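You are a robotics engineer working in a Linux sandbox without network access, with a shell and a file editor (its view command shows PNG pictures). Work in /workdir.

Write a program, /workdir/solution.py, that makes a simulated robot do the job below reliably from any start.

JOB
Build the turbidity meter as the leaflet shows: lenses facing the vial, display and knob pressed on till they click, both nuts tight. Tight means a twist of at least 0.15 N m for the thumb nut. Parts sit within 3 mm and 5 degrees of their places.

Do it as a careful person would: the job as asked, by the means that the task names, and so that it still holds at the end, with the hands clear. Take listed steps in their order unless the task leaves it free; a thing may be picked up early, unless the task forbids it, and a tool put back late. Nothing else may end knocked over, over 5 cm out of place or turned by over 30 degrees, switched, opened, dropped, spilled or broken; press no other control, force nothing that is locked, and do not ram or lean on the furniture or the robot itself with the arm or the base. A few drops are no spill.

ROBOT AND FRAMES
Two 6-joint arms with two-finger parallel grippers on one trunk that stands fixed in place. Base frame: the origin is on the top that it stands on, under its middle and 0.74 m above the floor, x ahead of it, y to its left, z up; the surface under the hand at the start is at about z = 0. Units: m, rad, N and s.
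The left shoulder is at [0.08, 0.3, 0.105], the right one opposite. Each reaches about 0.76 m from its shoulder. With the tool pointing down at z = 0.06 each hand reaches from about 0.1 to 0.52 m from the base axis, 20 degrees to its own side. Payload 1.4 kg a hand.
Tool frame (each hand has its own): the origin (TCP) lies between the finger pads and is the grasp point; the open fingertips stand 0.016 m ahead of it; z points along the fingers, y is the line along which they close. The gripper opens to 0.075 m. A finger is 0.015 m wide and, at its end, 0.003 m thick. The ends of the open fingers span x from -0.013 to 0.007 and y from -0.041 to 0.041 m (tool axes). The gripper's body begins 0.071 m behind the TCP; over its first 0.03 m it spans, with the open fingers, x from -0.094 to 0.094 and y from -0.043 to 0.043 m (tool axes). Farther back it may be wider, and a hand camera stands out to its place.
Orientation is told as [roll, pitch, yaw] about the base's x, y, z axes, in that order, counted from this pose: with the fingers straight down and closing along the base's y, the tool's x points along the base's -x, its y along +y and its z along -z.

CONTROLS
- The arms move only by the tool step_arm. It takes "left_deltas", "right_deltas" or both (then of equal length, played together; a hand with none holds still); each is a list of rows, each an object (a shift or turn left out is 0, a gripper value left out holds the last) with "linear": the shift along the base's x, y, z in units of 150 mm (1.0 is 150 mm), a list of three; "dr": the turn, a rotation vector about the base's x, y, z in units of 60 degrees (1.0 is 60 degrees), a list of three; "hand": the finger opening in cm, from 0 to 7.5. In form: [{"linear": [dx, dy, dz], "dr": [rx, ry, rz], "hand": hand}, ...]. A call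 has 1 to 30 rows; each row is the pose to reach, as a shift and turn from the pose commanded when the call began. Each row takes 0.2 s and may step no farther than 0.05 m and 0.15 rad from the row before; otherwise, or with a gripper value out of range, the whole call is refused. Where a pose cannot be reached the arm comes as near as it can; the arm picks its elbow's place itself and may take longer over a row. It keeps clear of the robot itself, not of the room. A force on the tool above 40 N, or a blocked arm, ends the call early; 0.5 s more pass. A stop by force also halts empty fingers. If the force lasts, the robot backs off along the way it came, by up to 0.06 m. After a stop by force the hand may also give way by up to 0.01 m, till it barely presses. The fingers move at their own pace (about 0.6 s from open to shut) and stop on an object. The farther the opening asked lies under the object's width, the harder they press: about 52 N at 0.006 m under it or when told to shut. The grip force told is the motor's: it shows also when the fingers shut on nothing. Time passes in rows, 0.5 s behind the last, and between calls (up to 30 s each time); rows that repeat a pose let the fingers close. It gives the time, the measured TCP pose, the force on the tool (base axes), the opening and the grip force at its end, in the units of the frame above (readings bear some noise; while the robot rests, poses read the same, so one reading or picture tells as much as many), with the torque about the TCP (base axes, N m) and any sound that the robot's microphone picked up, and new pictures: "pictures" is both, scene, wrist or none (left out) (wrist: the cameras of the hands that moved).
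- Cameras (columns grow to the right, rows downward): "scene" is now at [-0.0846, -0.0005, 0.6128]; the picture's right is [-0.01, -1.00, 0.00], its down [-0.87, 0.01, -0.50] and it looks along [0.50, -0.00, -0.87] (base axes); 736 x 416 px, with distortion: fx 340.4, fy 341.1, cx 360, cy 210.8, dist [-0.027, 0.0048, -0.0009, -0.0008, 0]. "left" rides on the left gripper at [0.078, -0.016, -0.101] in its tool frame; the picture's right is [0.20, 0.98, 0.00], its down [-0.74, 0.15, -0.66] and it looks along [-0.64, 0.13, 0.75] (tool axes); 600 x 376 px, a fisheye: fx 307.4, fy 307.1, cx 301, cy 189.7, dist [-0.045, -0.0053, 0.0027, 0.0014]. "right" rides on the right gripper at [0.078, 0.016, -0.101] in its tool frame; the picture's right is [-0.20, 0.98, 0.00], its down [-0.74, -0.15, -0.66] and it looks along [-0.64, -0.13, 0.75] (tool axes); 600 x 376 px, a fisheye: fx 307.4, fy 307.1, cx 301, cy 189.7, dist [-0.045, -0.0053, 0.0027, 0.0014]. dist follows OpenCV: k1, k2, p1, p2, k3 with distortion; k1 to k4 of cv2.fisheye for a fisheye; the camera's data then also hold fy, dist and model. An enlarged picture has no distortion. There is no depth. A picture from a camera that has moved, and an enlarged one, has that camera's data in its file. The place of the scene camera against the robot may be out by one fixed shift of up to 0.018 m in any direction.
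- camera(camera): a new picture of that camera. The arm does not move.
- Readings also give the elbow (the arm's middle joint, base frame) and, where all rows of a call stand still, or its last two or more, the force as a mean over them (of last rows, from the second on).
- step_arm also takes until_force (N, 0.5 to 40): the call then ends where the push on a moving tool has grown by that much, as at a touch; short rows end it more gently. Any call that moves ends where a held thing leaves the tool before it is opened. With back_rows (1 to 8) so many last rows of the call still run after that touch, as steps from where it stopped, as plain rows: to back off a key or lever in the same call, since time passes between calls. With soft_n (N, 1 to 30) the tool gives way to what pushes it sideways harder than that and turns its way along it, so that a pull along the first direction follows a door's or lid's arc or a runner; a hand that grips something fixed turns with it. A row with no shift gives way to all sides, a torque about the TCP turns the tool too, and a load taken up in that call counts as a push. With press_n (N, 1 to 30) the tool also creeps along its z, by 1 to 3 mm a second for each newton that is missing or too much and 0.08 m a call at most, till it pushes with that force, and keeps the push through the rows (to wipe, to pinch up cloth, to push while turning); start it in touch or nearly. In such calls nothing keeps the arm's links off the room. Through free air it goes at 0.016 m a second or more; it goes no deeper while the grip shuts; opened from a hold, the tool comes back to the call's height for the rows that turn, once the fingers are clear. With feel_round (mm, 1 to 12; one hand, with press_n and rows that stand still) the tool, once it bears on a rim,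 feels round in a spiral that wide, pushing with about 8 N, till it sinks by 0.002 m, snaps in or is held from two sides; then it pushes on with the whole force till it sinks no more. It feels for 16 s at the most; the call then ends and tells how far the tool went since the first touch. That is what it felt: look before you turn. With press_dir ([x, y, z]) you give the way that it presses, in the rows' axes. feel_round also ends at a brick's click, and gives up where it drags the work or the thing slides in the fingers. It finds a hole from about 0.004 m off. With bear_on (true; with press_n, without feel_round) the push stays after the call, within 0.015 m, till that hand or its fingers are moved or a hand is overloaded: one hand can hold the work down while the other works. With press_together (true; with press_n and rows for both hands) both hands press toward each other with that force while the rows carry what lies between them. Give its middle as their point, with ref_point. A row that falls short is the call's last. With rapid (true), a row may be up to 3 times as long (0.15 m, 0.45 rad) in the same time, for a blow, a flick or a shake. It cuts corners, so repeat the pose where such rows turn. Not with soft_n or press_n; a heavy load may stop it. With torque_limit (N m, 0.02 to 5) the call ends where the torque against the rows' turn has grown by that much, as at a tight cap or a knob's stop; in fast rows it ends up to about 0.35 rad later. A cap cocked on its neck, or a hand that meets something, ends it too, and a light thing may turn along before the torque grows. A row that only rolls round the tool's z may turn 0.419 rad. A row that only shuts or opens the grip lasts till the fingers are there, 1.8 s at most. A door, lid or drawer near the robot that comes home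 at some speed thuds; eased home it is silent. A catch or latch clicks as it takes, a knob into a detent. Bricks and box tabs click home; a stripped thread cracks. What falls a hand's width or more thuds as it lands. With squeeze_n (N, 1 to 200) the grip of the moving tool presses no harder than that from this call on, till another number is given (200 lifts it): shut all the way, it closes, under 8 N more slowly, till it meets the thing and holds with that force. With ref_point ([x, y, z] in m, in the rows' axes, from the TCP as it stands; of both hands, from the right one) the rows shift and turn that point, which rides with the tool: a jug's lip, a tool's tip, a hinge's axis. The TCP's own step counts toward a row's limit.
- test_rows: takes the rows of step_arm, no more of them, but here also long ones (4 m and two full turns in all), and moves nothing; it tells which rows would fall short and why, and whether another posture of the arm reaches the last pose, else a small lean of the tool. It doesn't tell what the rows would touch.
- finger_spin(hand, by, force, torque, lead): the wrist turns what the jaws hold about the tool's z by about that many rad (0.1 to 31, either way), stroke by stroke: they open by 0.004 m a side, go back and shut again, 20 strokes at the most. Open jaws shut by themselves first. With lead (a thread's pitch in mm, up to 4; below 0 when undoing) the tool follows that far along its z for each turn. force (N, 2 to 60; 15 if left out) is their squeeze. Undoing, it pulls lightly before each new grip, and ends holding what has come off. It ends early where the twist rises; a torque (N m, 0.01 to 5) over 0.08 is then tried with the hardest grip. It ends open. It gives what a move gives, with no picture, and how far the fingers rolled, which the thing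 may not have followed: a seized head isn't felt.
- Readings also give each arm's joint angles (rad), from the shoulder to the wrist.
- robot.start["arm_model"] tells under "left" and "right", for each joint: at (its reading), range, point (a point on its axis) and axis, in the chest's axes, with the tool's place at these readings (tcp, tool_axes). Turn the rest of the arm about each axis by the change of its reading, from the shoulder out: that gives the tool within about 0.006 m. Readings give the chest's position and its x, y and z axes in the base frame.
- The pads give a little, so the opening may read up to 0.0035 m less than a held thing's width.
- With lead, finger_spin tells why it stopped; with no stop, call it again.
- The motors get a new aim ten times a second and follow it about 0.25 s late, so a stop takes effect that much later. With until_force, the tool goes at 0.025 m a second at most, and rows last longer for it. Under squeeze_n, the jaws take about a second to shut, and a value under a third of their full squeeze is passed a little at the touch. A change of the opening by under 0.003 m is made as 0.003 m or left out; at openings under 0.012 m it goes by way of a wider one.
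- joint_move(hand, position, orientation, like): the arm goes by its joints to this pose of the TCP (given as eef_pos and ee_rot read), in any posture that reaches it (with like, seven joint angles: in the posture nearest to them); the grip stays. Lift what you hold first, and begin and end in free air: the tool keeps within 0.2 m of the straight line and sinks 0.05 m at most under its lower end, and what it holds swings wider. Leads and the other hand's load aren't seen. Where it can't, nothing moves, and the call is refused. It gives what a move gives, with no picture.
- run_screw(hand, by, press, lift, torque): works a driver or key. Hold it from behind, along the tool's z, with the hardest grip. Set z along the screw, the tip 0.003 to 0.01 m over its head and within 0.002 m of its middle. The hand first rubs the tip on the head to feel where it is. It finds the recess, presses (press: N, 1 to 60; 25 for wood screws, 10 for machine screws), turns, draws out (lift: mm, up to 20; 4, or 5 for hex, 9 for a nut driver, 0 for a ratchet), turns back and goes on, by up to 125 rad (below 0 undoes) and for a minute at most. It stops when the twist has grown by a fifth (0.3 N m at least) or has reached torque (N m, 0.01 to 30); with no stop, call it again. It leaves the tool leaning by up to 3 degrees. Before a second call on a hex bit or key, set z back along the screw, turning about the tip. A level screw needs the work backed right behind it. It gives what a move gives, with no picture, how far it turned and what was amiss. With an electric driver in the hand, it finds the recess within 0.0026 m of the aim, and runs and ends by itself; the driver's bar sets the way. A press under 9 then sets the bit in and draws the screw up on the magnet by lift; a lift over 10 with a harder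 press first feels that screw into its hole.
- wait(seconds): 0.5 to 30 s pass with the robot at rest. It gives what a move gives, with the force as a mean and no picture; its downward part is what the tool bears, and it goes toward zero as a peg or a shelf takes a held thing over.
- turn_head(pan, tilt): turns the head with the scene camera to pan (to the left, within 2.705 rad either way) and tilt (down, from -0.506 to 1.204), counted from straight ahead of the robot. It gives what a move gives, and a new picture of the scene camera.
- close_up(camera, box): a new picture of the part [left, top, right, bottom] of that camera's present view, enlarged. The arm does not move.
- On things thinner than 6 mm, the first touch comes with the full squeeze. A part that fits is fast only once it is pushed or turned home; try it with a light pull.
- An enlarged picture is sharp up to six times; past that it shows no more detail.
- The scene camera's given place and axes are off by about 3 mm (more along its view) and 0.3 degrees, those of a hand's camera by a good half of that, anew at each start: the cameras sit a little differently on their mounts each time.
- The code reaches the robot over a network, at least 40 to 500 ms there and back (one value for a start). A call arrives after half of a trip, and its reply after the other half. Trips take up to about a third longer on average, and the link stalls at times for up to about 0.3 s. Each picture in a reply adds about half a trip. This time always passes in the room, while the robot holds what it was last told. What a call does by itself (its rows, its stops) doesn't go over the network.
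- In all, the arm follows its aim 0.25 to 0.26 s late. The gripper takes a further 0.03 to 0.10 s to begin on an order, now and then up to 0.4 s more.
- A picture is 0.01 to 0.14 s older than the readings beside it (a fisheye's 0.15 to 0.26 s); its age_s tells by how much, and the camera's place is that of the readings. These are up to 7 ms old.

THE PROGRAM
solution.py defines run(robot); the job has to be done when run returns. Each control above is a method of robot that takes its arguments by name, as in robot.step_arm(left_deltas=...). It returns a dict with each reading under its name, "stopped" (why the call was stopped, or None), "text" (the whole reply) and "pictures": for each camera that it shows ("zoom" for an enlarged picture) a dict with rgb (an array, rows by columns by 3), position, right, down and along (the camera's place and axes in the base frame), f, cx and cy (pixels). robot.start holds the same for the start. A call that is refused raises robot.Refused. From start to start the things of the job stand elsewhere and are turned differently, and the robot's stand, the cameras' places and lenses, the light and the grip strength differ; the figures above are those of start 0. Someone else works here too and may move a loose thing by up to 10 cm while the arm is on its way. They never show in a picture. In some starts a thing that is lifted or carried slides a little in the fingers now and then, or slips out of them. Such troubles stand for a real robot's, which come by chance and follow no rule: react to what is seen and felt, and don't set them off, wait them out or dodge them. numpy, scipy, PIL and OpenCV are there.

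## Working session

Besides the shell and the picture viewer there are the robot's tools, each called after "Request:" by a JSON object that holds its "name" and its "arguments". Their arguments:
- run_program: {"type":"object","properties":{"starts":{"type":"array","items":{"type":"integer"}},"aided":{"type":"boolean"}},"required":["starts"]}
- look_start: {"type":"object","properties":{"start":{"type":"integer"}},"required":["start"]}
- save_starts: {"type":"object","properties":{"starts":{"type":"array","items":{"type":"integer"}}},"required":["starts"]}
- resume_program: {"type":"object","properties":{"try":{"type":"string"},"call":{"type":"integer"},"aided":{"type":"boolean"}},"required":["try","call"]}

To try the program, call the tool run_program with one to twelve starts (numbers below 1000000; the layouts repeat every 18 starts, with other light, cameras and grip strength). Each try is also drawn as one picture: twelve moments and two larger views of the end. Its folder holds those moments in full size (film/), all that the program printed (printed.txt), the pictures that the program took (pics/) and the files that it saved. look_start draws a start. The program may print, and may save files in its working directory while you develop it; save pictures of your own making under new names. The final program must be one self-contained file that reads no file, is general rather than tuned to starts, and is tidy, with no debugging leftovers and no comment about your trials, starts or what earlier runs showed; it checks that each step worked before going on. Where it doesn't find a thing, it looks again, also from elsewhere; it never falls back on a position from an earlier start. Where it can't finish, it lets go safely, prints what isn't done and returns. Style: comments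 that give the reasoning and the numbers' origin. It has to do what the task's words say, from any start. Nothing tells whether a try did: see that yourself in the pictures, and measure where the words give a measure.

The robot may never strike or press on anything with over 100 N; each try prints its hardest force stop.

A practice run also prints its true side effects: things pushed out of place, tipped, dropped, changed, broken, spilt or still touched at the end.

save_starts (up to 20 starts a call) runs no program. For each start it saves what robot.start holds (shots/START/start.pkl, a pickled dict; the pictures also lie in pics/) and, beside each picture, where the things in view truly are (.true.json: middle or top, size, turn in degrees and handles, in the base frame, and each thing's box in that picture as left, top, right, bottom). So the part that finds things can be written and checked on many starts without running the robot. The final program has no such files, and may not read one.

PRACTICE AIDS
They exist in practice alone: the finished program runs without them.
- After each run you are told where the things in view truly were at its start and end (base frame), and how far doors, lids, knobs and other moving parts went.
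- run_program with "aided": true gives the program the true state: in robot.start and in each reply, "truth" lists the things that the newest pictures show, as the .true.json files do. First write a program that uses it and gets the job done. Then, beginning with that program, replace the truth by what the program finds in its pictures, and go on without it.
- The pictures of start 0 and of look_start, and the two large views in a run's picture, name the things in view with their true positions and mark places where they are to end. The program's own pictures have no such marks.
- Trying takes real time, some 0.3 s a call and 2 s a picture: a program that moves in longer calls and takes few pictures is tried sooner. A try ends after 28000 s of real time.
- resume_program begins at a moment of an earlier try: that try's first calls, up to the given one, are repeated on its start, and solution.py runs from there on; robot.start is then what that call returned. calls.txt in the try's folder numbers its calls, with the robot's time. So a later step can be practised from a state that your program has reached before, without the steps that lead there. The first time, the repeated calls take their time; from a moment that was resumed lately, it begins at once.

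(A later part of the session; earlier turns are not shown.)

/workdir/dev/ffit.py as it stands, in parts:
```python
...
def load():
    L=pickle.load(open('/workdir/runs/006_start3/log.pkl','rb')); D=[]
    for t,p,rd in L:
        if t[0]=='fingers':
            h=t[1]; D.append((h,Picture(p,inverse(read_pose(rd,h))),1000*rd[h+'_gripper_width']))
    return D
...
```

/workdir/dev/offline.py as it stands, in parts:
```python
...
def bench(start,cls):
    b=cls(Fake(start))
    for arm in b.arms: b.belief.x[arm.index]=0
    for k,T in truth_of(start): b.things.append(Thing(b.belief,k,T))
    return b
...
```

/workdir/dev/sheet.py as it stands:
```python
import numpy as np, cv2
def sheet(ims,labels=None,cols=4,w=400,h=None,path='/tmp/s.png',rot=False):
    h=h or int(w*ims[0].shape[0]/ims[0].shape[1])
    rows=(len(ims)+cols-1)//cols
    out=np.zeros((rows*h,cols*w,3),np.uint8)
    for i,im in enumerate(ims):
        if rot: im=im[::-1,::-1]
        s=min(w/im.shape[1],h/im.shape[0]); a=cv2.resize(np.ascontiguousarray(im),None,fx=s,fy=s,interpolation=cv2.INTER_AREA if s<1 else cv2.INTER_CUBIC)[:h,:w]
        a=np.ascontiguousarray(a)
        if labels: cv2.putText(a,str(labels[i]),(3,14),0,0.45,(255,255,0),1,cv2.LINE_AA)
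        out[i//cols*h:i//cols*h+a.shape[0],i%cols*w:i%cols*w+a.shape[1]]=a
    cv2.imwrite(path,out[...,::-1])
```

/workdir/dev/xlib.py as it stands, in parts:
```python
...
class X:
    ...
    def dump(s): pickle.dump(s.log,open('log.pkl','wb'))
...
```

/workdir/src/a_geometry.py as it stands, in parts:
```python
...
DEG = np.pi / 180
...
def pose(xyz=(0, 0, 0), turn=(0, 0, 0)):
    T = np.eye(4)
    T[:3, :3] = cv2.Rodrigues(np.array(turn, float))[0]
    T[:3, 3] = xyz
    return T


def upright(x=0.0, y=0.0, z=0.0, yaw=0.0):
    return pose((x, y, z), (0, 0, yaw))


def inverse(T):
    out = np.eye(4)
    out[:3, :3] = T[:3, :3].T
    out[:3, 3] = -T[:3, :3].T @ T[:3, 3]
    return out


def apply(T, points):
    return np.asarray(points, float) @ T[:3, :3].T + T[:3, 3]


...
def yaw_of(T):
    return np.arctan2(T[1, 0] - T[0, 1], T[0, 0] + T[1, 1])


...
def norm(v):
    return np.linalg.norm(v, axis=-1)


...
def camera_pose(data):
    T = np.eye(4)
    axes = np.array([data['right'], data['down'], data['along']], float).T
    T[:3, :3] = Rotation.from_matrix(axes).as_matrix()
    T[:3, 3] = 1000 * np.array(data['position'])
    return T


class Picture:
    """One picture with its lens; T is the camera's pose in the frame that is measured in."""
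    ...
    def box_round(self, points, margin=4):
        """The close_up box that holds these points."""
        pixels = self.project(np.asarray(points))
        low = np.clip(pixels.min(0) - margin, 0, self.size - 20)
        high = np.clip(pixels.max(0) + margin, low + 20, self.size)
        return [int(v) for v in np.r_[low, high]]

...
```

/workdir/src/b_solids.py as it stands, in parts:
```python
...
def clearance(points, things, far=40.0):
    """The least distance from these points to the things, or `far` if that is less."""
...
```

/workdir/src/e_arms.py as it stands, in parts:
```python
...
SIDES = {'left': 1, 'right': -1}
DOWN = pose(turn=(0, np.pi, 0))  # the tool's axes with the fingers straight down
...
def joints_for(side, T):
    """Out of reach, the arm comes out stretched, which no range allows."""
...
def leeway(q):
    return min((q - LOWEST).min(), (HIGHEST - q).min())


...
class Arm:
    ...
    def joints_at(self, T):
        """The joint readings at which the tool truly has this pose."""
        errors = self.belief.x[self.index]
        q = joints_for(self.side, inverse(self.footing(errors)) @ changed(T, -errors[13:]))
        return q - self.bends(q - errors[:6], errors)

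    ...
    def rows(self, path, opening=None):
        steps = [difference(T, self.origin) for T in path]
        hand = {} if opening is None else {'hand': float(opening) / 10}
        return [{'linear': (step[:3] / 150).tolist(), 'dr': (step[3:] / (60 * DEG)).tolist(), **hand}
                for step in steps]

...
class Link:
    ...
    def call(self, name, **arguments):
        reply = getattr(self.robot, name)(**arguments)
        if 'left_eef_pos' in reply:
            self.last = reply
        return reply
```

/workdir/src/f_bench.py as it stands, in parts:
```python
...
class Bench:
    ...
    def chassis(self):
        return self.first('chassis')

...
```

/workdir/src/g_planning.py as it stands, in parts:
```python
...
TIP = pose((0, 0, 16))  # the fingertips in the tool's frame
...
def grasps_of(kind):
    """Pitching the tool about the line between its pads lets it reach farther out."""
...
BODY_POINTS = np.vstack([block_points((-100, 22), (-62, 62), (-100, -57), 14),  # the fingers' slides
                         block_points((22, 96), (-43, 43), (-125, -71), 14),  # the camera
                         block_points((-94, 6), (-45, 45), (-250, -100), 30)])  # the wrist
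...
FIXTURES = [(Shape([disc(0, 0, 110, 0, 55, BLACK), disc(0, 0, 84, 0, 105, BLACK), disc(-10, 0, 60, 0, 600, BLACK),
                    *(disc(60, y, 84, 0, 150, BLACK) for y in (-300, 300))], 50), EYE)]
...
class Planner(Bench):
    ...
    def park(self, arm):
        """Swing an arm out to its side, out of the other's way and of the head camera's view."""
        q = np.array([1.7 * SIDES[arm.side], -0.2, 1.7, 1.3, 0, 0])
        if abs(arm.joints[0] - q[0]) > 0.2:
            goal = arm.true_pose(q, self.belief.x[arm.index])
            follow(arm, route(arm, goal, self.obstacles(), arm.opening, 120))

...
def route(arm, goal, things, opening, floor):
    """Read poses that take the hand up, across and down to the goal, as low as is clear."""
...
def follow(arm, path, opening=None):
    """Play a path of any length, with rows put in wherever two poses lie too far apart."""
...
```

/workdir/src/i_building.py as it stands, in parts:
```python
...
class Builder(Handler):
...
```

```bash
cd /workdir; awk '/===== nut/{f=1} f' runs/013_start12/log.txt | grep -vE "TRUTH" | cut -c1-190 | sed -n 1,42p; echo ...;  grep -A14 "STROKE 1 1.31" runs/013_start12/log.txt | cut -c1-200; grep "TRUTH chassis" runs/013_start8/log.txt | cut -c1-45 | uniq -c;  grep "TRUTH chassis" runs/013_start12/log.txt | cut -c1-45 | uniq -c; cat dev/show.py
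```

```text
===== nut right width 24 pitch 0 cost 0.1 
#306 t=442 step r n=20 [ 464.4 -263.1   60.8] F [1.6 0.4 0.4] Tz -0.01 w 36.3 0.1  
   fit144 nut q=0.91 n=122 d [-1.27  0.37 -0.1  -0.01 -0.02  0.01] sd [0.46 0.13 0.87 0.31 0.3  3.62] 0.0s
   fit145 nut q=0.93 n=111 d [-0.28 -0.05 -0.39  0.03 -0.05  0.  ] sd [0.59 0.17 0.67 0.3  0.28 3.01] 0.0s
#308 t=444 step r n=3 [ 466.8 -261.8   39. ] F [-0.2 -0.2  0.9] Tz 0.0 w 36.3 0.1  
   fit146 nut q=0.78 n=123 d [ 0.23  1.07 -0.06  0.04  0.04  0.  ] sd [0.35 0.1  0.59 0.28 0.27 3.61] 0.0s
#310 t=445 step r n=4 [ 466.1 -260.3   22.1] F [ 0.1 -0.4  0.5] Tz 0.0 w 36.3 0.0  
#311 t=446 step r n=1 [ 465.8 -259.9   21.9] F [-0.5 -0.2  0.3] Tz 0.01 w 22.2 53.9 {'squeeze_n': 200} 
#312 t=447 step r n=2 [ 465.8 -259.9   28.6] F [1.1 0.  0. ] Tz 0.03 w 22.2 54.2  
   fit147 nut q=0.66 n=95 d [ 0.3   0.13 -0.03  0.26 -0.33 -0.  ] sd [0.28 0.12 0.39 0.41 0.52 0.7 ] 0.0s
   fit148 nut q=0.67 n=95 d [ 0.58  0.15 -0.5   0.4  -0.49  0.  ] sd [0.6  0.17 0.83 0.5  0.72 1.  ] 0.2s
#314 t=453 step r n=22 [156.9  39.5 105.9] F [ 0.5  0.6 -0.1] Tz 0.02 w 22.2 54.2  
   fit149 group q=0.41 n=105 d [-0.96 -1.74 -5.35 -0.26  0.33 -0.35] sd [0.33 0.25 0.42 0.25 0.22 0.09] 0.3s
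   fit150 pin q=0.37 n=47 d [-0.64  0.76 -0.11 -0.01 -0.   -0.  ] sd [0.31 0.1  0.29 0.1  0.1  0.5 ] 0.0s
   fit151 nut q=0.59 n=95 d [ 0.16 -0.01 -0.15  0.26  0.45  0.01] sd [0.29 0.12 0.39 0.43 0.57 0.7 ] 0.1s
   fit152 nut q=0.59 n=98 d [ 1.06  0.06 -1.12  0.41  1.47  0.01] sd [0.62 0.17 0.83 0.53 0.81 1.  ] 0.3s
#317 t=455 step r n=2 [156.4  35.9 106.2] F [-0.2  1.3  0.4] Tz -0.04 w 22.2 53.5  
#318 t=456 step r n=2 [158.2  35.6 105.4] F [0.8 1.1 0.1] Tz -0.02 w 22.2 53.8  
   fit153 group q=0.45 n=89 d [ 0.29 -0.03 -2.68 -0.33  0.93  0.17] sd [0.3  0.21 0.36 0.21 0.19 0.09] 0.1s
   fit154 pin q=0.17 n=26 d [-0.21  1.64  0.02  0.    0.   -0.  ] sd [0.6 0.1 0.3 0.1 0.1 0.5] 0.0s
   fit155 nut q=0.58 n=96 d [ 0.13 -0.03 -0.14  0.    0.19  0.  ] sd [0.29 0.12 0.39 0.43 0.58 0.7 ] 0.0s
   fit156 nut q=0.58 n=98 d [ 0.8   0.05 -0.85 -0.04  1.01  0.01] sd [0.62 0.17 0.83 0.54 0.84 1.  ] 0.3s
  OVER above [-0.79 -0.09 18.98  0.04 -0.33 -0.09]
#321 t=460 step r n=8 [160.   32.6  93.4] F [0.6 2.3 3.6] Tz -0.01 w 22.2 53.9  
  DIP 0 [ 0.18 -3.96  8.04 -0.1  -0.23  0.02] want [ 0. -3.] depth 13 F [0.6, 2.3, 3.6]
#322 t=461 step r n=2 [160.2  35.9  92.7] F [0.5 1.  0.2] Tz -0.01 w 22.2 54.1  
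  OVER down [ 1.59 -0.71  7.87  0.52 -0.66  0.15]
#323 t=462 step r n=1 [159.4  34.8  89.2] F [ 0.7 -0.5  0.4] Tz 0.03 w 32.4 0.0  
RANGE 0.0 0.0
#324 t=462 step r n=1 [159.2  35.5  90.4] F [-0.4 -2.6 -0.2] Tz -0.01 w 32.4 0.1  
#325 t=464 step r n=2 [158.4  35.8  90. ] F [-0.2 -1.6  1.1] Tz 0.01 w 32.4 0.3  
#326 t=465 step r n=2 [158.   35.8  88.2] F [-0.1 -1.5 -1.4] Tz -0.02 w 32.4 0.3  
   fit157 group q=0.53 n=66 d [ 3.24  2.43  4.25 -0.02  0.06  0.78] sd [0.41 0.27 0.45 0.24 0.2  0.14] 0.2s
#328 t=467 step r n=1 [157.6  36.3  87.9] F [-0.1 -1.2 -0.4] Tz 0.02 w 0.0 0.0 {'squeeze_n': 12} 
#329 t=468 step r n=1 [155.4  38.4  85.7] F [2.7 2.  4.6] Tz 0.05 w 0.0 0.0 {'torque_limit': 0.12} 
STROKE 0 -0.0 [ 1.21  0.82  1.42  0.06  0.11 -0.  ] T [-0.03, -0.01, 0.05] None
#331 t=469 step r n=1 [154.7  37.8  84.7] F [ 0.   0.8 -0.3] Tz 0.04 w 32.0 0.1  
#332 t=470 step r n=1 [154.7  37.8  84.7] F [ 0.6  0.6 -0.1] Tz 0.02 w 32.0 0.0  
#333 t=471 step r n=2 [153.8  37.2  82.9] F [ 0.1  0.8 -0.2] Tz 0.03 w 32.0 0.0  
#334 t=472 step r n=2 [154.3  37.2  82.8] F [ 0.   0.4 -0.3] Tz -0.01 w 32.0 0.1  
#335 t=473 step r n=2 [153.9  37.9  83.8] F [-0.5 -0.5  0.3] Tz -0.01 w 32.0 0.1  
#336 t=476 step r n=1 [154.1  38.5  87.1] F [-0.8 -0.3  0.3] Tz -0.03 w 0.0 10.6 {'squeeze_n': 12} 
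...
STROKE 1 1.31 [ 0.7  -0.6  -0.64  0.41 -0.29 -0.  ] T [-0.14, -0.03, 0.06] None
   TRUTH chassis [0.238, 0.069, 0.032] in chassis [ 0.  0. 32.] foot 0.0 yaw 0.0 tilt 0
   TRUTH nut [0.037, 0.218, 0.012] in chassis [-148.7  201.3   12. ] foot 3.0 yaw 123.0 tilt 90
   TRUTH nut [0.325, 0.096, 0.065] in chassis [91.1  0.4 65. ] foot 56.0 yaw -173.0 tilt 0
#537 t=741 step l n=1 [325.9  89.4  78.1] F [ 0.2 -0.8  0. ] Tz 0.05 w 32.4 0.1  
#538 t=747 step l n=30 [320.3  92.9  78.1] F [ 1.4 -1.1  0.1] Tz -0.05 w 32.4 0.2  
Traceback (most recent call last):
  File "solution.py", line 1628, in run
    fit_in(b,move); break
    ~~~~~~^^^^^^^^
  File "solution.py", line 1602, in fit_in
    arm.go(b.aim(move,2),stride=5,bearing=True); off('down'); screw(b,move)
                                                              ~~~~~^^^^^^^^
  File "solution.py", line 1578, in screw
    turn(cur(),hi,0.14); b.come_to(arm,at(hi),1.2)
import sys,cv2,glob
sys.path.insert(0,'/workdir/dev')
from sheet import sheet
# usage: show.py cols width run:num,num ...
cols,w=int(sys.argv[1]),int(sys.argv[2]); ims=[];lab=[]
for a in sys.argv[3:]:
    r,ns=a.split(':'); d=sorted(glob.glob(f'/workdir/runs/{r}'))[-1]
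    for n in ns.split(','):
        f=f'{d}/fit{int(n):03d}.jpg' if n.isdigit() else sorted(glob.glob(f'{d}/{n}'))[-1]
        im=cv2.imread(f)
        if im is None: continue
        ims.append(im[...,::-1]); lab.append(r+':'+n)
sheet(ims,lab,cols=cols,w=w,h=int(w*max(i.shape[0]/i.shape[1] for i in ims).__format__('.2f').__float__()) if 0 else int(w*min(1,max(i.shape[0]/i.shape[1] for i in ims))))
```

```bash
cd /workdir; python3 dev/show.py 3 480 013_start12:149,150,151,153,154,155; grep -A32 "STROKE 1 1.31" runs/013_start12/log.txt | tail -18 | cut -c1-200
```

```text
    ~~~~^^^^^^^^^^^^^^^
  File "solution.py", line 1573, in turn
    st=arm.play(path[i:i+30],**k)
  File "solution.py", line 857, in play
    reply = self.command('step_arm', **{f'{self.side}_deltas': self.rows(path, opening)}, **options)
  File "solution.py", line 833, in command
    reply = self.link.call(name, **arguments)
  File "solution.py", line 1491, in _logged
    _LINK[0]=self; before=self.last; r=_call(self,name,**k); _N[0]+=1
                                       ~~~~~^^^^^^^^^^^^^^^
  File "solution.py", line 887, in call
    reply = getattr(self.robot, name)(**arguments)
    return self._answer()
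           ~~~~~~~~~~~~^^
Refused: row 1 steps farther than a row can; nothing moved
```

View /tmp/s.png

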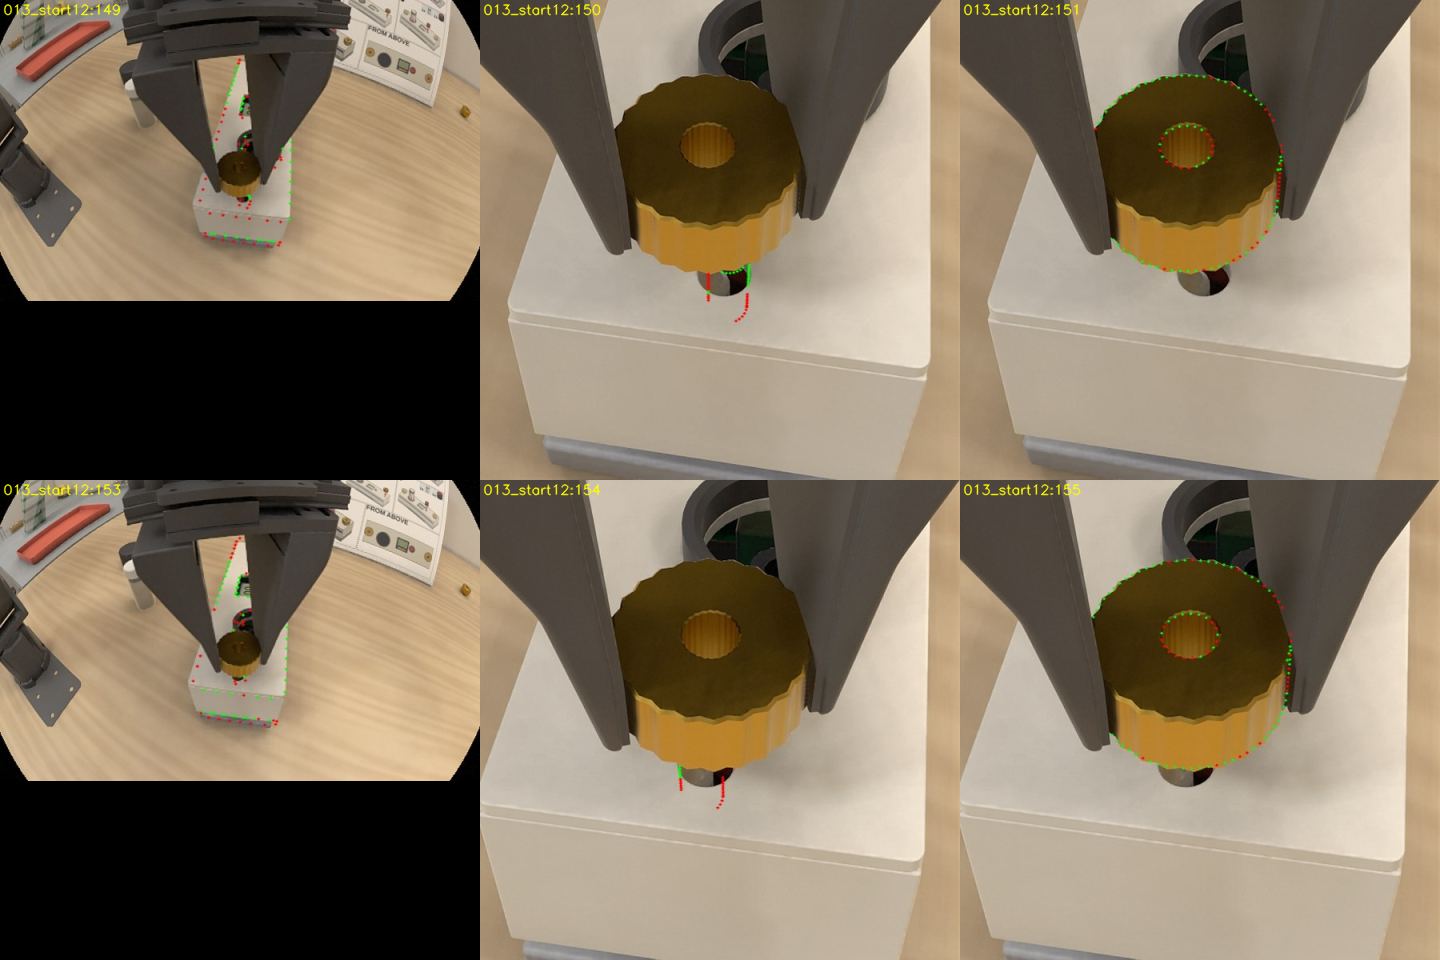

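```bash
cd /workdir; python3 dev/show.py 3 500 013_start3:138,139,142 013_start7:140,141,144
```

```text
(no output)
```

View /tmp/s.png

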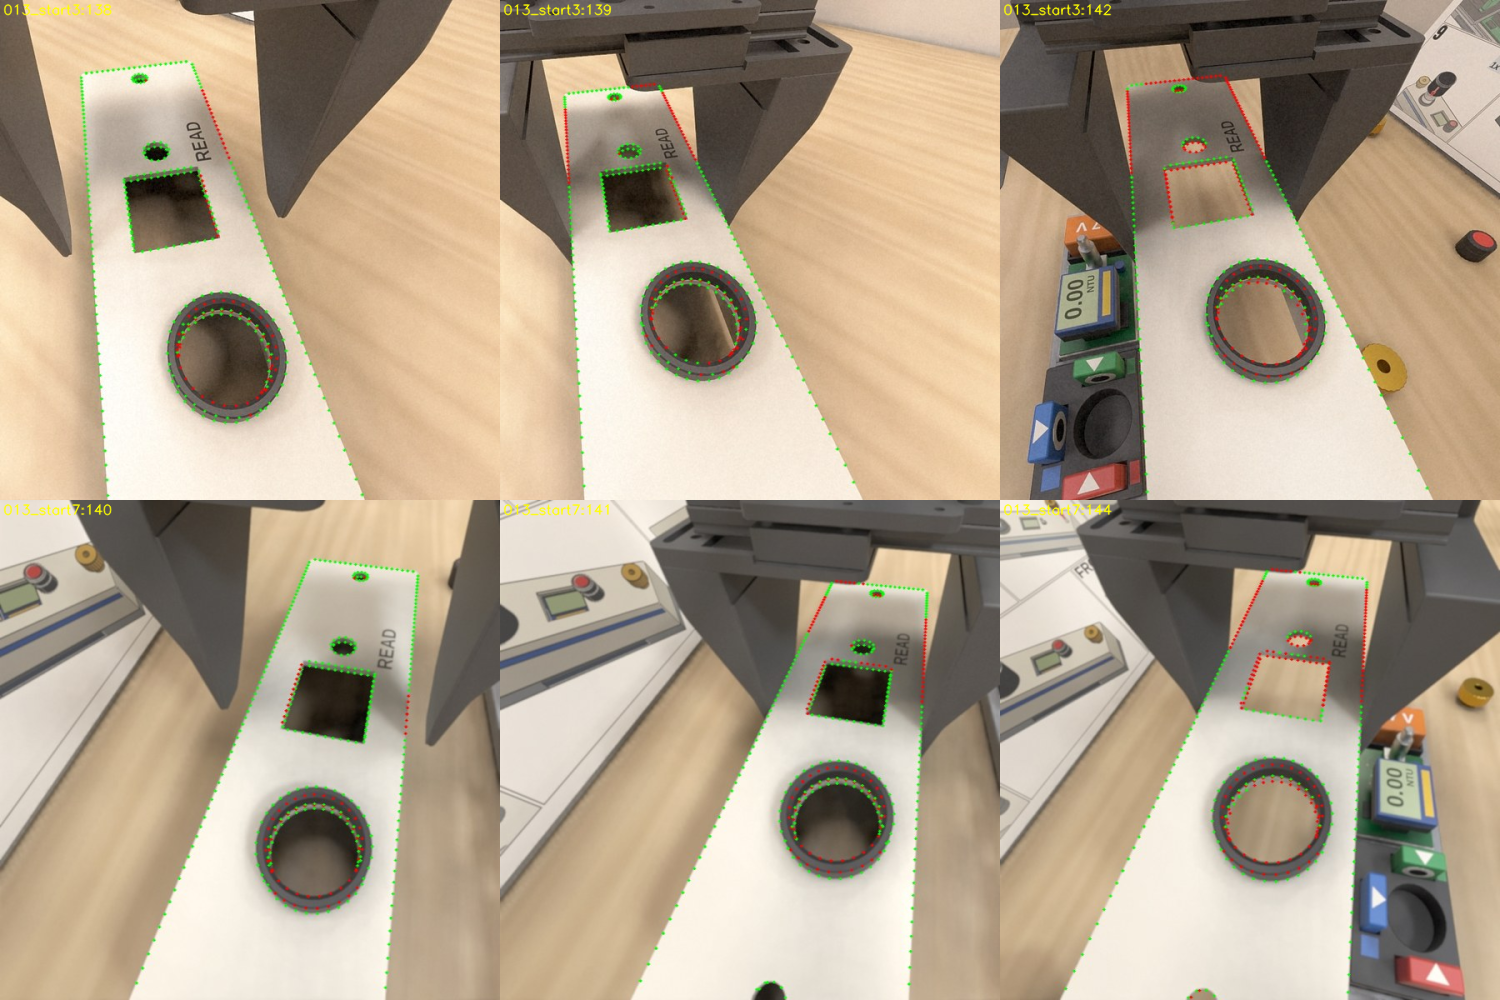

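```bash
cd /workdir; cat dev/offline.py dev/dv.py dev/build.sh; grep -rh "fall short" runs/*/*.txt | cut -c1-420 | sort | uniq | head -5; cat > /tmp/l.py <<'E'
import sys; sys.path.insert(0,'/workdir/dev')
from offline import *
for s in range(18):
    b=bench(s,Planner); C=b.chassis.T
    out=f'{s:2d} chassis {C[:2,3].round()} yaw {yaw_of(C)/DEG:5.0f} '
    for x in (-91,91):
        p=apply(C,[x,0,54]); out+=f'| stud {p[:2].round()} r={norm(p[:2]):.0f} foot={min(norm(p[:2]-[60,y]) for y in(300,-300)):.0f} '
        for arm in b.arms:
            g=grasps_of('nut')[0]; n=0;m=0
            for y in np.arange(0,6.28,0.1):
                T=upright(*p,y)@g.T
                if leeway(arm.joints_at(T))>0.02:
                    n+=1; m+=clearance(apply(T,BODY_POINTS),FIXTURES,50)>35
            out+=f'{arm.side[0]}{n}/{m} '
    print(out)
E
python3 /tmp/l.py
```

```text
from dv import *
class Fake:
    def __init__(s,start): s.start=pickle.load(open(f'/workdir/shots/{start%18}/start.pkl','rb'))
FOOT={0:(497,105),}
def leaflet_of(start):
    """foot of the leaflet from the picture: crude search"""
    st=pickle.load(open(f'/workdir/shots/{start%18}/start.pkl','rb')); d=st['pictures']['scene']; pic=Picture(d,camera_pose(d))
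    best=[]
    for yaw in range(-8,9,2):
        for y0 in (-150,0,150):
            best+=sweep(pic,LEAFLET,upright(500,y0,0,yaw*DEG),[],3,90,(np.array([1.,0,0]),np.array([0,1.,0])))
    best.sort(key=lambda b:-b[0]); return best[0]
def bench(start,cls):
    b=cls(Fake(start))
    for arm in b.arms: b.belief.x[arm.index]=0
    for k,T in truth_of(start): b.things.append(Thing(b.belief,k,T))
    return b
if __name__=='__main__':
    L={}
    for s in range(18):
        sc,T=leaflet_of(s); L[s]=T; print(s,round(sc,2),T[:2,3],round(yaw_of(T)/DEG),len(truth_of(s)))
    pickle.dump(L,open('/workdir/dev/leaflets.pkl','wb'))
"""Development helpers: loads src/* into this namespace."""
import sys, glob, pickle, json, time, os
sys.path.insert(0,'/workdir/dev')
for _f in sorted(glob.glob('/workdir/src/*.py')): exec(compile(open(_f).read(),_f,'exec'))
from sheet import sheet
np.set_printoptions(precision=2,suppress=True,linewidth=170)
def read_pose(rd,h):
    T=np.eye(4); T[:3,:3]=Rotation.from_euler('xyz',rd[h+'_ee_rot']).as_matrix()@np.diag([-1.,1,-1]); T[:3,3]=1000*np.array(rd[h+'_eef_pos']); return T
def overlay(pic,items,others=(),crop=True,up=1,gamma=0.75):
    im=(255*(pic.rgb/255.)**gamma).astype(np.uint8)
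    if up!=1: im=cv2.resize(im,None,fx=up,fy=up,interpolation=cv2.INTER_CUBIC)
    P=[]
    for k,(shape,T) in enumerate(items):
        e=Edges(pic,shape,T,list(others)+[it for j,it in enumerate(items) if j!=k],pic.pixel_size(T[:3,3]),most=900)
        if not len(e.points): continue
        e.noise=np.maximum(0.5,np.hypot(.12,e.vague)/pic.pixel_size(T[:3,3])); e.trace(level_for(pic,T[:3,3],0.12),5); g,w,J=e.match(T,2*np.maximum(e.noise,0.5*e.scale))
        u=(e.pixels+0.5)*up-0.5; P.append(u)
        for p,ww in zip(u,w): cv2.circle(im,tuple((p*16).astype(int)),20,(0,255,0) if ww>0.4 else (255,0,0),-1,cv2.LINE_AA,4)
    if crop and P:
        P=np.vstack(P); a=np.maximum(P.min(0)-15,0).astype(int); b=(P.max(0)+15).astype(int); im=im[a[1]:b[1],a[0]:b[0]]
    return im
def render(pic,things,k=2):
    H,W=pic.rgb.shape[:2]; v,u=np.mgrid[0:H:k,0:W:k]
    rays=unit(np.c_[(np.c_[u.ravel(),v.ravel()]-pic.centre)/pic.f,np.ones(u.size)])@pic.T[:3,:3].T
    d,c=cast(things,pic.eye,rays); return np.clip(np.exp(c)-DARK,0,255).astype(np.uint8).reshape(*u.shape,3)
KIND={'meter chassis':'chassis','optics block':'block','lamp card':'lamp','beam sensor card':'beam','scatter sensor card':'scatter','main board':'board','battery pack':'battery','display module':'display','meter cover':'cover','thumb nut':'nut','reading knob':'knob','measuring vial':'vial','light hood':'hood'}
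def truth_of(start):
    TT=json.load(open(f'/workdir/shots/{start%18}/pics/000_scene.true.json'))['things']
    return [(KIND[t['name']],upright(1000*t['centre'][0],1000*t['centre'][1],0,t['yaw']*DEG)) for t in TT if t['name'] in KIND]
#!/bin/bash
# usage: build.sh [extra files]
cd /workdir; cat src/*.py "$@" > solution.py; python3 -m py_compile solution.py && wc -l solution.py
foot -110 100 0.05 left hand would fall short: row 1 (row 1: the arm would meet the robot's body; short by 0.037 m and 0.367 rad; no clear posture reaches the last pose from here; it does with the tool turned by [0.175,
foot -110 125 0.11 left hand would fall short: row 1 (row 1: the arm would meet the robot's body; short by 0.006 m and 0.07 rad; no clear posture reaches the last pose from here; it does with the tool turned by [0.087, 
foot -110 80 0.02 left hand would fall short: row 1 (row 1: the arm would meet the robot's body; short by 0.051 m and 0.489 rad; no clear posture reaches the last pose from here)
foot -30 100 0.12 left hand would fall short: row 1 (row 1: the arm would meet the robot's body; short by 0.061 m and 0.052 rad; no clear posture reaches the last pose from here; it does with the tool turned by [0.506,
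foot -30 125 0.19 left hand would fall short: row 1 (row 1: the arm would meet the robot's body; short by 0.045 m and 0.052 rad; no clear posture reaches the last pose from here; it does with the tool turned by [-0.14,
 0 chassis [188. 105.] yaw   -23 | stud [104. 141.] r=175 foot=165 l45/17 r21/13 | stud [272.  69.] r=280 foot=313 l42/42 r34/34 
 1 chassis [169.  59.] yaw  -173 | stud [259.  70.] r=269 foot=304 l42/42 r42/42 | stud [79. 48.] r=92 foot=253 l43/0 r42/0 
 2 chassis [252. -18.] yaw    22 | stud [168. -52.] r=176 foot=270 l42/34 r42/29 | stud [336.  16.] r=337 foot=396 l41/41 r42/42 
 3 chassis [179.  36.] yaw    85 | stud [171. -55.] r=180 foot=269 l42/35 r43/34 | stud [187. 127.] r=226 foot=215 l44/44 r20/20 
 4 chassis [243. 356.] yaw  -105 | stud [267. 444.] r=518 foot=252 l43/43 r0/0 | stud [219. 268.] r=346 foot=163 l45/26 r0/0 
 5 chassis [192.  17.] yaw  -169 | stud [281.  34.] r=283 foot=346 l42/42 r42/42 | stud [103.  -0.] r=103 foot=303 l42/0 r43/0 
 6 chassis [316.  40.] yaw   -84 | stud [306. 131.] r=333 foot=299 l43/43 r0/0 | stud [326. -51.] r=329 foot=364 l23/23 r42/42 
 7 chassis [299. 175.] yaw   -89 | stud [297. 266.] r=399 foot=240 l44/44 r0/0 | stud [301.  84.] r=312 foot=323 l42/42 r14/14 
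 8 chassis [201. -50.] yaw   162 | stud [288. -78.] r=298 foot=318 l22/22 r42/42 | stud [114. -22.] r=117 foot=283 l43/0 r43/0 
 9 chassis [157.  82.] yaw  -175 | stud [248.  90.] r=263 foot=282 l42/42 r26/26 | stud [66. 74.] r=99 foot=226 l44/0 r42/0 
10 chassis [169. -74.] yaw     3 | stud [ 78. -79.] r=111 foot=222 l42/0 r43/0 | stud [260. -69.] r=269 foot=305 l42/42 r42/42 
11 chassis [193. -39.] yaw  -155 | stud [275.  -1.] r=275 foot=369 l42/42 r42/42 | stud [111. -77.] r=135 foot=228 l42/0 r44/0 
12 chassis [238.  70.] yaw    17 | stud [151.  43.] r=157 foot=272 l42/19 r42/24 | stud [325.  97.] r=339 foot=334 l42/42 r4/4 
13 chassis [275.  79.] yaw    -8 | stud [185.  92.] r=206 foot=243 l43/43 r42/42 | stud [365.  66.] r=371 foot=384 l42/42 r5/5 
14 chassis [204.  44.] yaw  -165 | stud [292.  68.] r=300 foot=328 l43/43 r25/25 | stud [116.  20.] r=118 foot=285 l43/0 r43/0 
15 chassis [ 139. -144.] yaw    -6 | stud [  48. -134.] r=143 foot=166 l25/13 r45/14 | stud [ 230. -154.] r=276 foot=224 l0/0 r43/43 
16 chassis [304.  79.] yaw    14 | stud [216.  57.] r=223 foot=289 l43/43 r42/42 | stud [392. 101.] r=405 foot=387 l42/42 r0/0 
17 chassis [301. -15.] yaw   -83 | stud [290.  75.] r=300 foot=321 l42/42 r22/22 | stud [ 312. -105.] r=329 foot=319 l4/4 r42/42 
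```

```bash
cd /workdir; cat > dev/e7.py <<'E'
def run(robot):
    b=Builder(robot); out=[]
    for arm in b.arms: b.belief.x[arm.index]=0
    for arm in b.arms: b.park(arm)
    for arm in b.arms:
        follow(arm,route(arm,upright(230,60*SIDES[arm.side],150)@DOWN,[],0,150))
        for p in [(79,48),(103,0),(114,-22),(66,74),(78,-79),(111,-77),(48,-134),(151,43),(104,141),(130,0),(100,-200)]:
            for pitch in (0,-14,14,-28,28):
                g=upright(0,0,6+4*abs(np.sin(pitch*DEG)))@pose(turn=(0,pitch*DEG,0))@DOWN@inverse(TIP)
                Ts=[upright(*p,54,y)@g for y in np.arange(0,360,15)*DEG]
                Ts=[T for T in Ts if leeway(joints_for(arm.side,T))>0.02]
                Ts.sort(key=lambda T:joints_for(arm.side,T)[5])
                if not Ts: continue
                try: t=b.link.call('test_rows',**{arm.side+'_deltas':arm.rows(Ts)})['text']
                except Exception as e: t='REF '+str(e)
                out.append((arm.side,p,pitch,Ts,t))
        b.park(arm)
    pickle.dump(out,open('margin.pkl','wb'))
E
dev/build.sh dev/tail.py dev/e7.py
```

```text
1555 solution.py
```

Request:
{"name": "run_program", "arguments": {"starts": [1], "aided": true}}

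```text
start 1: the program ran to its end; ended at 67 s after 119 calls; force stops 0; side effects: none; picture: runs/014_start1/film.png
truly, at the start (base frame, m): meter chassis middle [0.169, 0.059, 0.032], turned -173.0 degrees; optics block middle [0.212, 0.246, 0.01], turned -148.0 degrees; lamp card middle [0.354, 0.188, 0.017], turned -86.0 degrees; beam sensor card middle [0.398, 0.205, 0.017], turned -110.0 degrees; scatter sensor card middle [0.279, 0.274, 0.017], turned -119.0 degrees; main board middle [0.314, -0.284, 0.025], turned -171.0 degrees; battery pack middle [0.215, -0.079, 0.011], turned -67.0 degrees; meter cover middle [0.448, 0.053, 0.023], turned -100.0 degrees; measuring vial middle [0.152, 0.143, 0.031], turned 38.0 degrees; light hood middle [0.525, 0.27, 0.017], turned -16.0 degrees; display module middle [0.323, -0.061, 0.007], turned 41.0 degrees; thumb nut middle [0.287, -0.203, 0.009], turned -1.0 degrees; thumb nut middle [0.36, -0.182, 0.009], turned 111.0 degrees; reading knob middle [0.349, 0.02, 0.009], turned -155.0 degrees; knurled rotor nut middle [0.37, -0.455, 0.007], turned 90.0 degrees; rotor plate middle [0.28, -0.47, 0.004], turned -95.0 degrees
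truly, at the end (base frame, m): meter chassis middle [0.169, 0.059, 0.032], turned -173.0 degrees; optics block middle [0.212, 0.246, 0.01], turned -148.0 degrees; lamp card middle [0.354, 0.188, 0.017], turned -86.0 degrees; beam sensor card middle [0.398, 0.205, 0.017], turned -110.0 degrees; scatter sensor card middle [0.279, 0.274, 0.017], turned -119.0 degrees; main board middle [0.314, -0.284, 0.025], turned -171.0 degrees; battery pack middle [0.215, -0.079, 0.011], turned -67.0 degrees; meter cover middle [0.448, 0.053, 0.023], turned -100.0 degrees; measuring vial middle [0.152, 0.143, 0.031], turned 38.0 degrees; light hood middle [0.525, 0.27, 0.017], turned -16.0 degrees; display module middle [0.323, -0.061, 0.007], turned 41.0 degrees; thumb nut middle [0.287, -0.203, 0.009], turned -1.0 degrees; thumb nut middle [0.36, -0.182, 0.009], turned 111.0 degrees; reading knob middle [0.349, 0.02, 0.009], turned -155.0 degrees; pump rotor middle [0.275, -0.56, 0.016], turned -84.0 degrees; rotor plate middle [0.28, -0.47, 0.004], turned -95.0 degrees
```

```bash
cd /workdir; cat > /tmp/m.py <<'E'
import sys,re; sys.path.insert(0,'/workdir/dev')
from dv import *
D=pickle.load(open('/workdir/runs/014_start1/margin.pkl','rb'))
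for k in (0,2,8,12): print(D[k][4][:600]); print()
rows=[]
for side,p,pitch,Ts,t in D:
    bad=set()
    m=re.search(r'rows? ([\d, \-to]+) \(',t)
    if m:
        for part in m.group(1).split(','):
            n=[int(v) for v in re.findall(r'\d+',part)]
            if n: bad|=set(range(n[0],n[-1]+1))
    s=''.join('x' if i+1 in bad else '.' for i in range(len(Ts)))
    rows.append((side,p,pitch,s,t[:3]))
for p in dict.fromkeys(r[1] for r in rows):
    for side in SIDES: print(p,side[0],' '.join(f'{r[2]}:{r[3]}{"R" if r[4]=="REF" else ""}' for r in rows if r[0]==side and r[1]==p))
E
python3 /tmp/m.py
```

```text
left hand would fall short: row 1, 2, 3, 4, 5, 6, 7, 15, 16 (row 1: joint 6 at its end (1 is at the shoulder); short by 0.106 m and 1.815 rad; another posture of the arm reaches the last pose)

left hand would fall short: row 1, 2, 3, 4, 5, 6, 7, 8, 9 (row 1: joint 6 at its end (1 is at the shoulder); short by 0.101 m and 1.536 rad; another posture of the arm reaches the last pose)

left hand would fall short: row 12, 13, 14 (row 12: the arm would meet the robot's body; short by 0.001 m and 0.122 rad; another posture of the arm reaches the last pose)

left hand would fall short: row 1, 2, 3, 4, 5 (row 1: joint 6 at its end (1 is at the shoulder); short by 0.101 m and 1.815 rad; another posture of the arm reaches the last pose)

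(79, 48) l 0:xxxxxxx.......xx -14:xxxxxxx.......x 14:xxxxxxxxx......... -28:.............x 28:xxxxxxx.....
(79, 48) r 0:....xxxxxxxxxxxx -14:...xxxxxxxxxxxx 14:......xxxxx -28:...xxxxxxxxxxx 28:....xxxx
(103, 0) l 0:xxxxx........... -14:...........xxxx 14:xxxxxx........... -28:...........xxx 28:xxxxxxx...
(103, 0) r 0:............xxxx -14:..xxxxxxxxxxxxx 14:............xxxxx -28:.xxxxxxxxxxxxx 28:.....xxxxx
(114, -22) l 0:xxxx............ -14:...........xxxx 14:xxxxx........ -28:...........xxx 28:xxxxxxxxx
(114, -22) r 0:...........xxxxx -14:..xxxxxxxxxxxxx 14:............xxxxx -28:xxxxxxxxxxxxxx 28:.....xxxxxx
(66, 74) l 0:xxxxxxxxx........ -14:xxxxx..xxxxxxxx 14:xxxxxxxxxx........ -28:............. 28:xxxxxxxx......
(66, 74) r 0:.....xxxxxxxxxxx -14:....xxxxxxxxxxx 14:.....x.xxx -28:....xxxxxxxxxx 28:...xxxx
(78, -79) l 0:xx.............. -14:xx........xxxxx 14:xxxx.x... -28:........xxxxxx 28:xxxxxx.
(78, -79) r 0:.........xxxxxxx -14:x.............x 14:.........xxxxxxxxx -28:............. 28:.......xxxxxxx
(111, -77) l 0:xx.............. -14:............... 14:xxx.x... -28:.........xxxxx 28:xxxxxxx.
(111, -77) r 0:................x -14:............... 14:...........xxxxxxx -28:xx........... 28:.......xxxxxxx
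(48, -134) l 0:xxxxxx.... -14:xxxxxx......... 14:xxxx.. -28:.......xxxxxx 28:xxxx..
(48, -134) r 0:...............xx -14:........xxxxxxx 14:xx......xxxxxxxxxxx -28:.....xxxxx 28:xx......xxxxxxxxxxx
(151, 43) l 0:................ -14:............... 14:xxx.............. -28:............xx 28:xxxxxx.....
(151, 43) r 0:...............x -14:............... 14:.....x...x -28:...xxxxxxxxxx 28:....xxxx
(104, 141) l 0:xx............... -14:......xxxxxxxxx 14:xxxx..............x -28:.....xxxxx 28:xxxxxx............x
(104, 141) r 0:....xxxx -14:.............. 14:...xx -28:............ 28:..xxx
(130, 0) l 0:xx.............. -14:............... 14:xxxxx............ -28:..........xxx 28:xxxxxxxx.
(130, 0) r 0:...............x -14:............... 14:.............xxxx -28:.xxxxxxxxxxxx 28:.....xxxx
(100, -200) l -14:xxxxx 14:xx -28:....xxxxxx 28:xx
(100, -200) r 0:xxxxxxxxxxxxxxxx -14:xxxxxxxxx 14:xxxxxxxxxxxxxxxx -28:xxxx 28:xxxxx.....xxxxxxxx
```

```bash
cd /workdir; cat > /tmp/m2.py <<'E'
import sys,re; sys.path.insert(0,'/workdir/dev')
from dv import *
D=pickle.load(open('/workdir/runs/014_start1/margin.pkl','rb'))
for side,p,pitch,Ts,t in D:
    if pitch!=0: continue
    bad=set()
    m=re.search(r'rows? ([\d, \-to]+) \(',t)
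    if m:
        for part in m.group(1).split(','):
            n=[int(v) for v in re.findall(r'\d+',part)]
            if n: bad|=set(range(n[0],n[-1]+1))
    why=re.search(r'\(row \d+: (.{20})',t)
    print(p,side[0],' '.join(f"{clearance(apply(T,BODY_POINTS),FIXTURES,99):.0f}{'x' if i+1 in bad else ''}" for i,T in enumerate(Ts)),why.group(1) if why else '')
E
python3 /tmp/m2.py
```

```text
(79, 48) l 0x 0x 0x 0x 0x 0x 0x 0 7 9 6 9 0 0 0x 0x joint 6 at its end (
(103, 0) l 0x 0x 0x 0x 0x 6 17 21 18 20 7 0 0 0 0 0 joint 6 at its end (
(114, -22) l 0x 0x 0x 0x 11 26 28 28 28 23 0 0 0 0 0 8 joint 6 at its end (
(66, 74) l 10x 0x 0x 0x 0x 0x 0x 0x 0x 1 11 15 11 13 1 0 0 joint 6 at its end (
(78, -79) l 0x 0x 7 21 26 24 24 15 0 0 0 0 0 6 26 23 joint 6 at its end (
(111, -77) l 7x 0x 14 28 29 31 28 32 25 9 14 17 11 12 33 28 joint 6 at its end (
(48, -134) l 0x 23x 30x 38x 36x 11x 19 39 35 38 joint 6 at its end (
(151, 43) l 28 28 28 19 28 31 47 53 50 51 42 33 35 41 35 33 
(104, 141) l 38x 37x 28 28 31 32 20 21 27 22 19 34 57 56 42 42 40 joint 6 at its end (
(130, 0) l 5x 11x 5 0 7 28 28 28 28 28 26 7 10 14 10 7 joint 6 at its end (
(79, 48) r 9 0 0 0 0x 0x 0x 1x 7x 6x 9x 5x 0x 0x 0x 0x the arm would meet t
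(103, 0) r 0 0 0 0 0 7 20 18 21 17 6 0 0x 0x 0x 0x the arm would meet t
(114, -22) r 0 0 0 0 8 28 28 28 28 22 5 0x 0x 0x 0x 0x the arm would meet t
(66, 74) r 11 13 1 0 0 0x 0x 0x 3x 13x 11x 14x 10x 0x 0x 0x the arm would meet t
(78, -79) r 0 0 6 26 23 26 24 14 0 0x 0x 0x 0x 0x 0x 7x the arm would meet t
(111, -77) r 14 17 11 12 33 28 29 31 28 28 5 0 10 13 7 0 14x joint 6 at its end (
(48, -134) r 19 39 35 38 36 28 23 2 4 14 15 6 0 23 30 38x 36x joint 6 at its end (
(151, 43) r 42 33 35 41 35 33 42 50 49 53 48 33 28 19 28 28x joint 6 at its end (
(104, 141) r 34 57 56 42 15x 38x 37x 28x joint 4 at its end (
(130, 0) r 7 10 14 10 7 26 28 28 28 28 28 7 0 5 11 5x joint 6 at its end (
(100, -200) r 0x 3x 3x 0x 2x 0x 0x 0x 0x 0x 0x 0x 0x 3x 3x 0x the arm would meet t
```

```bash
cd /workdir; cat > dev/e8.py <<'E'
def run(robot):
    b=Builder(robot)
    for arm in b.arms: b.park(arm)
    out=[]; r=b.link.call('camera',camera='scene'); out.append(r['pictures']['scene']); truth={}
    def note(r):
        for t in r.get('truth',[]): truth[t['name'],round(t['centre'][0],2),round(t['centre'][1],2)]=t
    note(r); pic=Picture(out[0],camera_pose(out[0]))
    for x in (150,410):
        for y in (-350,0,350):
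            box=pic.box_round([(x+i*150,y+j*205,z) for i in(-1,1) for j in(-1,1) for z in (0,30)],0)
            r=b.link.call('close_up',camera='scene',box=box); out.append({**r['pictures']['zoom'],'box':box}); note(r)
    pickle.dump(dict(pics=out,truth=list(truth.values()),start={k:v for k,v in robot.start.items() if k!='truth'},last={k:v for k,v in b.link.last.items() if k not in('pictures','truth')}),open('survey.pkl','wb'))
E
dev/build.sh dev/tail.py dev/e8.py
```

```text
1549 solution.py
```

Request:
{"name": "run_program", "arguments": {"starts": [2,4], "aided": true}}

```text
start 2: the program ran to its end; ended at 20 s after 9 calls; force stops 0; side effects: none; picture: runs/015_start2/film.png
truly, at the start (base frame, m): meter chassis middle [0.252, -0.018, 0.032], turned 22.0 degrees; optics block middle [0.173, 0.249, 0.01], turned 110.0 degrees; lamp card middle [0.36, 0.083, 0.017], turned -115.0 degrees; beam sensor card middle [0.333, 0.127, 0.017], turned -113.0 degrees; scatter sensor card middle [0.354, 0.217, 0.017], turned -108.0 degrees; main board middle [0.245, -0.477, 0.025], turned -4.0 degrees; battery pack middle [0.362, -0.189, 0.011], turned 2.0 degrees; meter cover middle [0.44, -0.002, 0.023], turned -97.0 degrees; measuring vial middle [0.178, 0.116, 0.031], turned -26.0 degrees; light hood middle [0.452, 0.206, 0.017], turned -105.0 degrees; display module middle [0.44, -0.267, 0.007], turned 66.0 degrees; thumb nut middle [0.227, -0.149, 0.009], turned 134.0 degrees; thumb nut middle [0.46, -0.21, 0.009], turned -141.0 degrees; reading knob middle [0.271, -0.184, 0.009], turned 101.0 degrees; knurled rotor nut middle [0.37, -0.555, 0.007], turned 90.0 degrees; rotor plate middle [0.28, -0.57, 0.004], turned -95.0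 degrees
truly, at the end (base frame, m): meter chassis middle [0.252, -0.018, 0.032], turned 22.0 degrees; optics block middle [0.173, 0.249, 0.01], turned 110.0 degrees; lamp card middle [0.36, 0.083, 0.017], turned -115.0 degrees; beam sensor card middle [0.333, 0.127, 0.017], turned -113.0 degrees; scatter sensor card middle [0.354, 0.217, 0.017], turned -108.0 degrees; main board middle [0.245, -0.477, 0.025], turned -4.0 degrees; battery pack middle [0.362, -0.189, 0.011], turned 2.0 degrees; meter cover middle [0.44, -0.002, 0.023], turned -97.0 degrees; measuring vial middle [0.178, 0.116, 0.031], turned -26.0 degrees; light hood middle [0.452, 0.206, 0.017], turned -105.0 degrees; display module middle [0.44, -0.267, 0.007], turned 66.0 degrees; thumb nut middle [0.227, -0.149, 0.009], turned 134.0 degrees; thumb nut middle [0.46, -0.21, 0.009], turned -141.0 degrees; reading knob middle [0.271, -0.184, 0.009], turned 101.0 degrees; rotor plate middle [0.28, -0.57, 0.004], turned -95.0 degrees; pump rotor middle [0.275, -0.66, 0.016], turned -84.0 degrees

start 4: the program ran to its end; ended at 15 s after 9 calls; force stops 0; side effects: none; picture: runs/015_start4/film.png
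truly, at the start (base frame, m): meter chassis middle [0.243, 0.356, 0.032], turned -105.0 degrees; optics block middle [0.125, 0.185, 0.01], turned 169.0 degrees; lamp card middle [0.406, 0.222, 0.017], turned -109.0 degrees; beam sensor card middle [0.367, 0.169, 0.017], turned -67.0 degrees; scatter sensor card middle [0.493, 0.272, 0.017], turned -48.0 degrees; main board middle [0.127, -0.014, 0.025], turned 0.0 degrees; battery pack middle [0.309, 0.145, 0.011], turned -8.0 degrees; meter cover middle [0.375, -0.024, 0.023], turned -93.0 degrees; measuring vial middle [0.209, 0.217, 0.031], turned -168.0 degrees; light hood middle [0.46, 0.165, 0.017], turned 102.0 degrees; display module middle [0.401, -0.166, 0.007], turned -73.0 degrees; thumb nut middle [0.263, 0.031, 0.009], turned -134.0 degrees; thumb nut middle [0.241, -0.21, 0.009], turned -151.0 degrees; reading knob middle [0.197, -0.108, 0.009], turned -144.0 degrees; knurled rotor nut middle [0.37, -0.455, 0.007], turned 90.0 degrees; rotor plate middle [0.28, -0.47, 0.004], turned -95.0 degrees
truly, at the end (base frame, m): meter chassis middle [0.243, 0.356, 0.032], turned -105.0 degrees; optics block middle [0.125, 0.185, 0.01], turned 169.0 degrees; lamp card middle [0.406, 0.222, 0.017], turned -109.0 degrees; beam sensor card middle [0.367, 0.169, 0.017], turned -67.0 degrees; scatter sensor card middle [0.493, 0.272, 0.017], turned -48.0 degrees; main board middle [0.127, -0.014, 0.025], turned 0.0 degrees; battery pack middle [0.309, 0.145, 0.011], turned -8.0 degrees; meter cover middle [0.375, -0.024, 0.023], turned -93.0 degrees; measuring vial middle [0.209, 0.217, 0.031], turned -168.0 degrees; light hood middle [0.46, 0.165, 0.017], turned 102.0 degrees; display module middle [0.401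, -0.166, 0.007], turned -73.0 degrees; thumb nut middle [0.263, 0.031, 0.009], turned -134.0 degrees; thumb nut middle [0.241, -0.21, 0.009], turned -151.0 degrees; reading knob middle [0.197, -0.108, 0.009], turned -144.0 degrees; pump rotor middle [0.275, -0.56, 0.016], turned -84.0 degrees; rotor plate middle [0.28, -0.47, 0.004], turned -95.0 degrees
```

```bash
cd /workdir; cat > /tmp/v.py <<'E'
import sys; sys.path.insert(0,'/workdir/dev')
from dv import *
D=pickle.load(open('/workdir/runs/015_start2/survey.pkl','rb'))
P=D['pics']; print([(p.get('box'),p['rgb'].shape,round(p['f'])) for p in P])
sheet([p['rgb'] for p in P[:1]+P[1:]],[str(i) for i in range(7)],cols=3,w=560,h=330)
E
python3 /tmp/v.py
```

```text
[(None, (416, 736, 3), 266), ([392, 224, 611, 370], (416, 736, 3), 734), ([240, 237, 452, 393], (416, 736, 3), 697), ([44, 251, 285, 416], (416, 736, 3), 643), ([377, 163, 544, 258], (416, 736, 3), 1152), ([257, 171, 419, 272], (416, 736, 3), 1094), ([110, 180, 289, 287], (416, 736, 3), 1017)]
```

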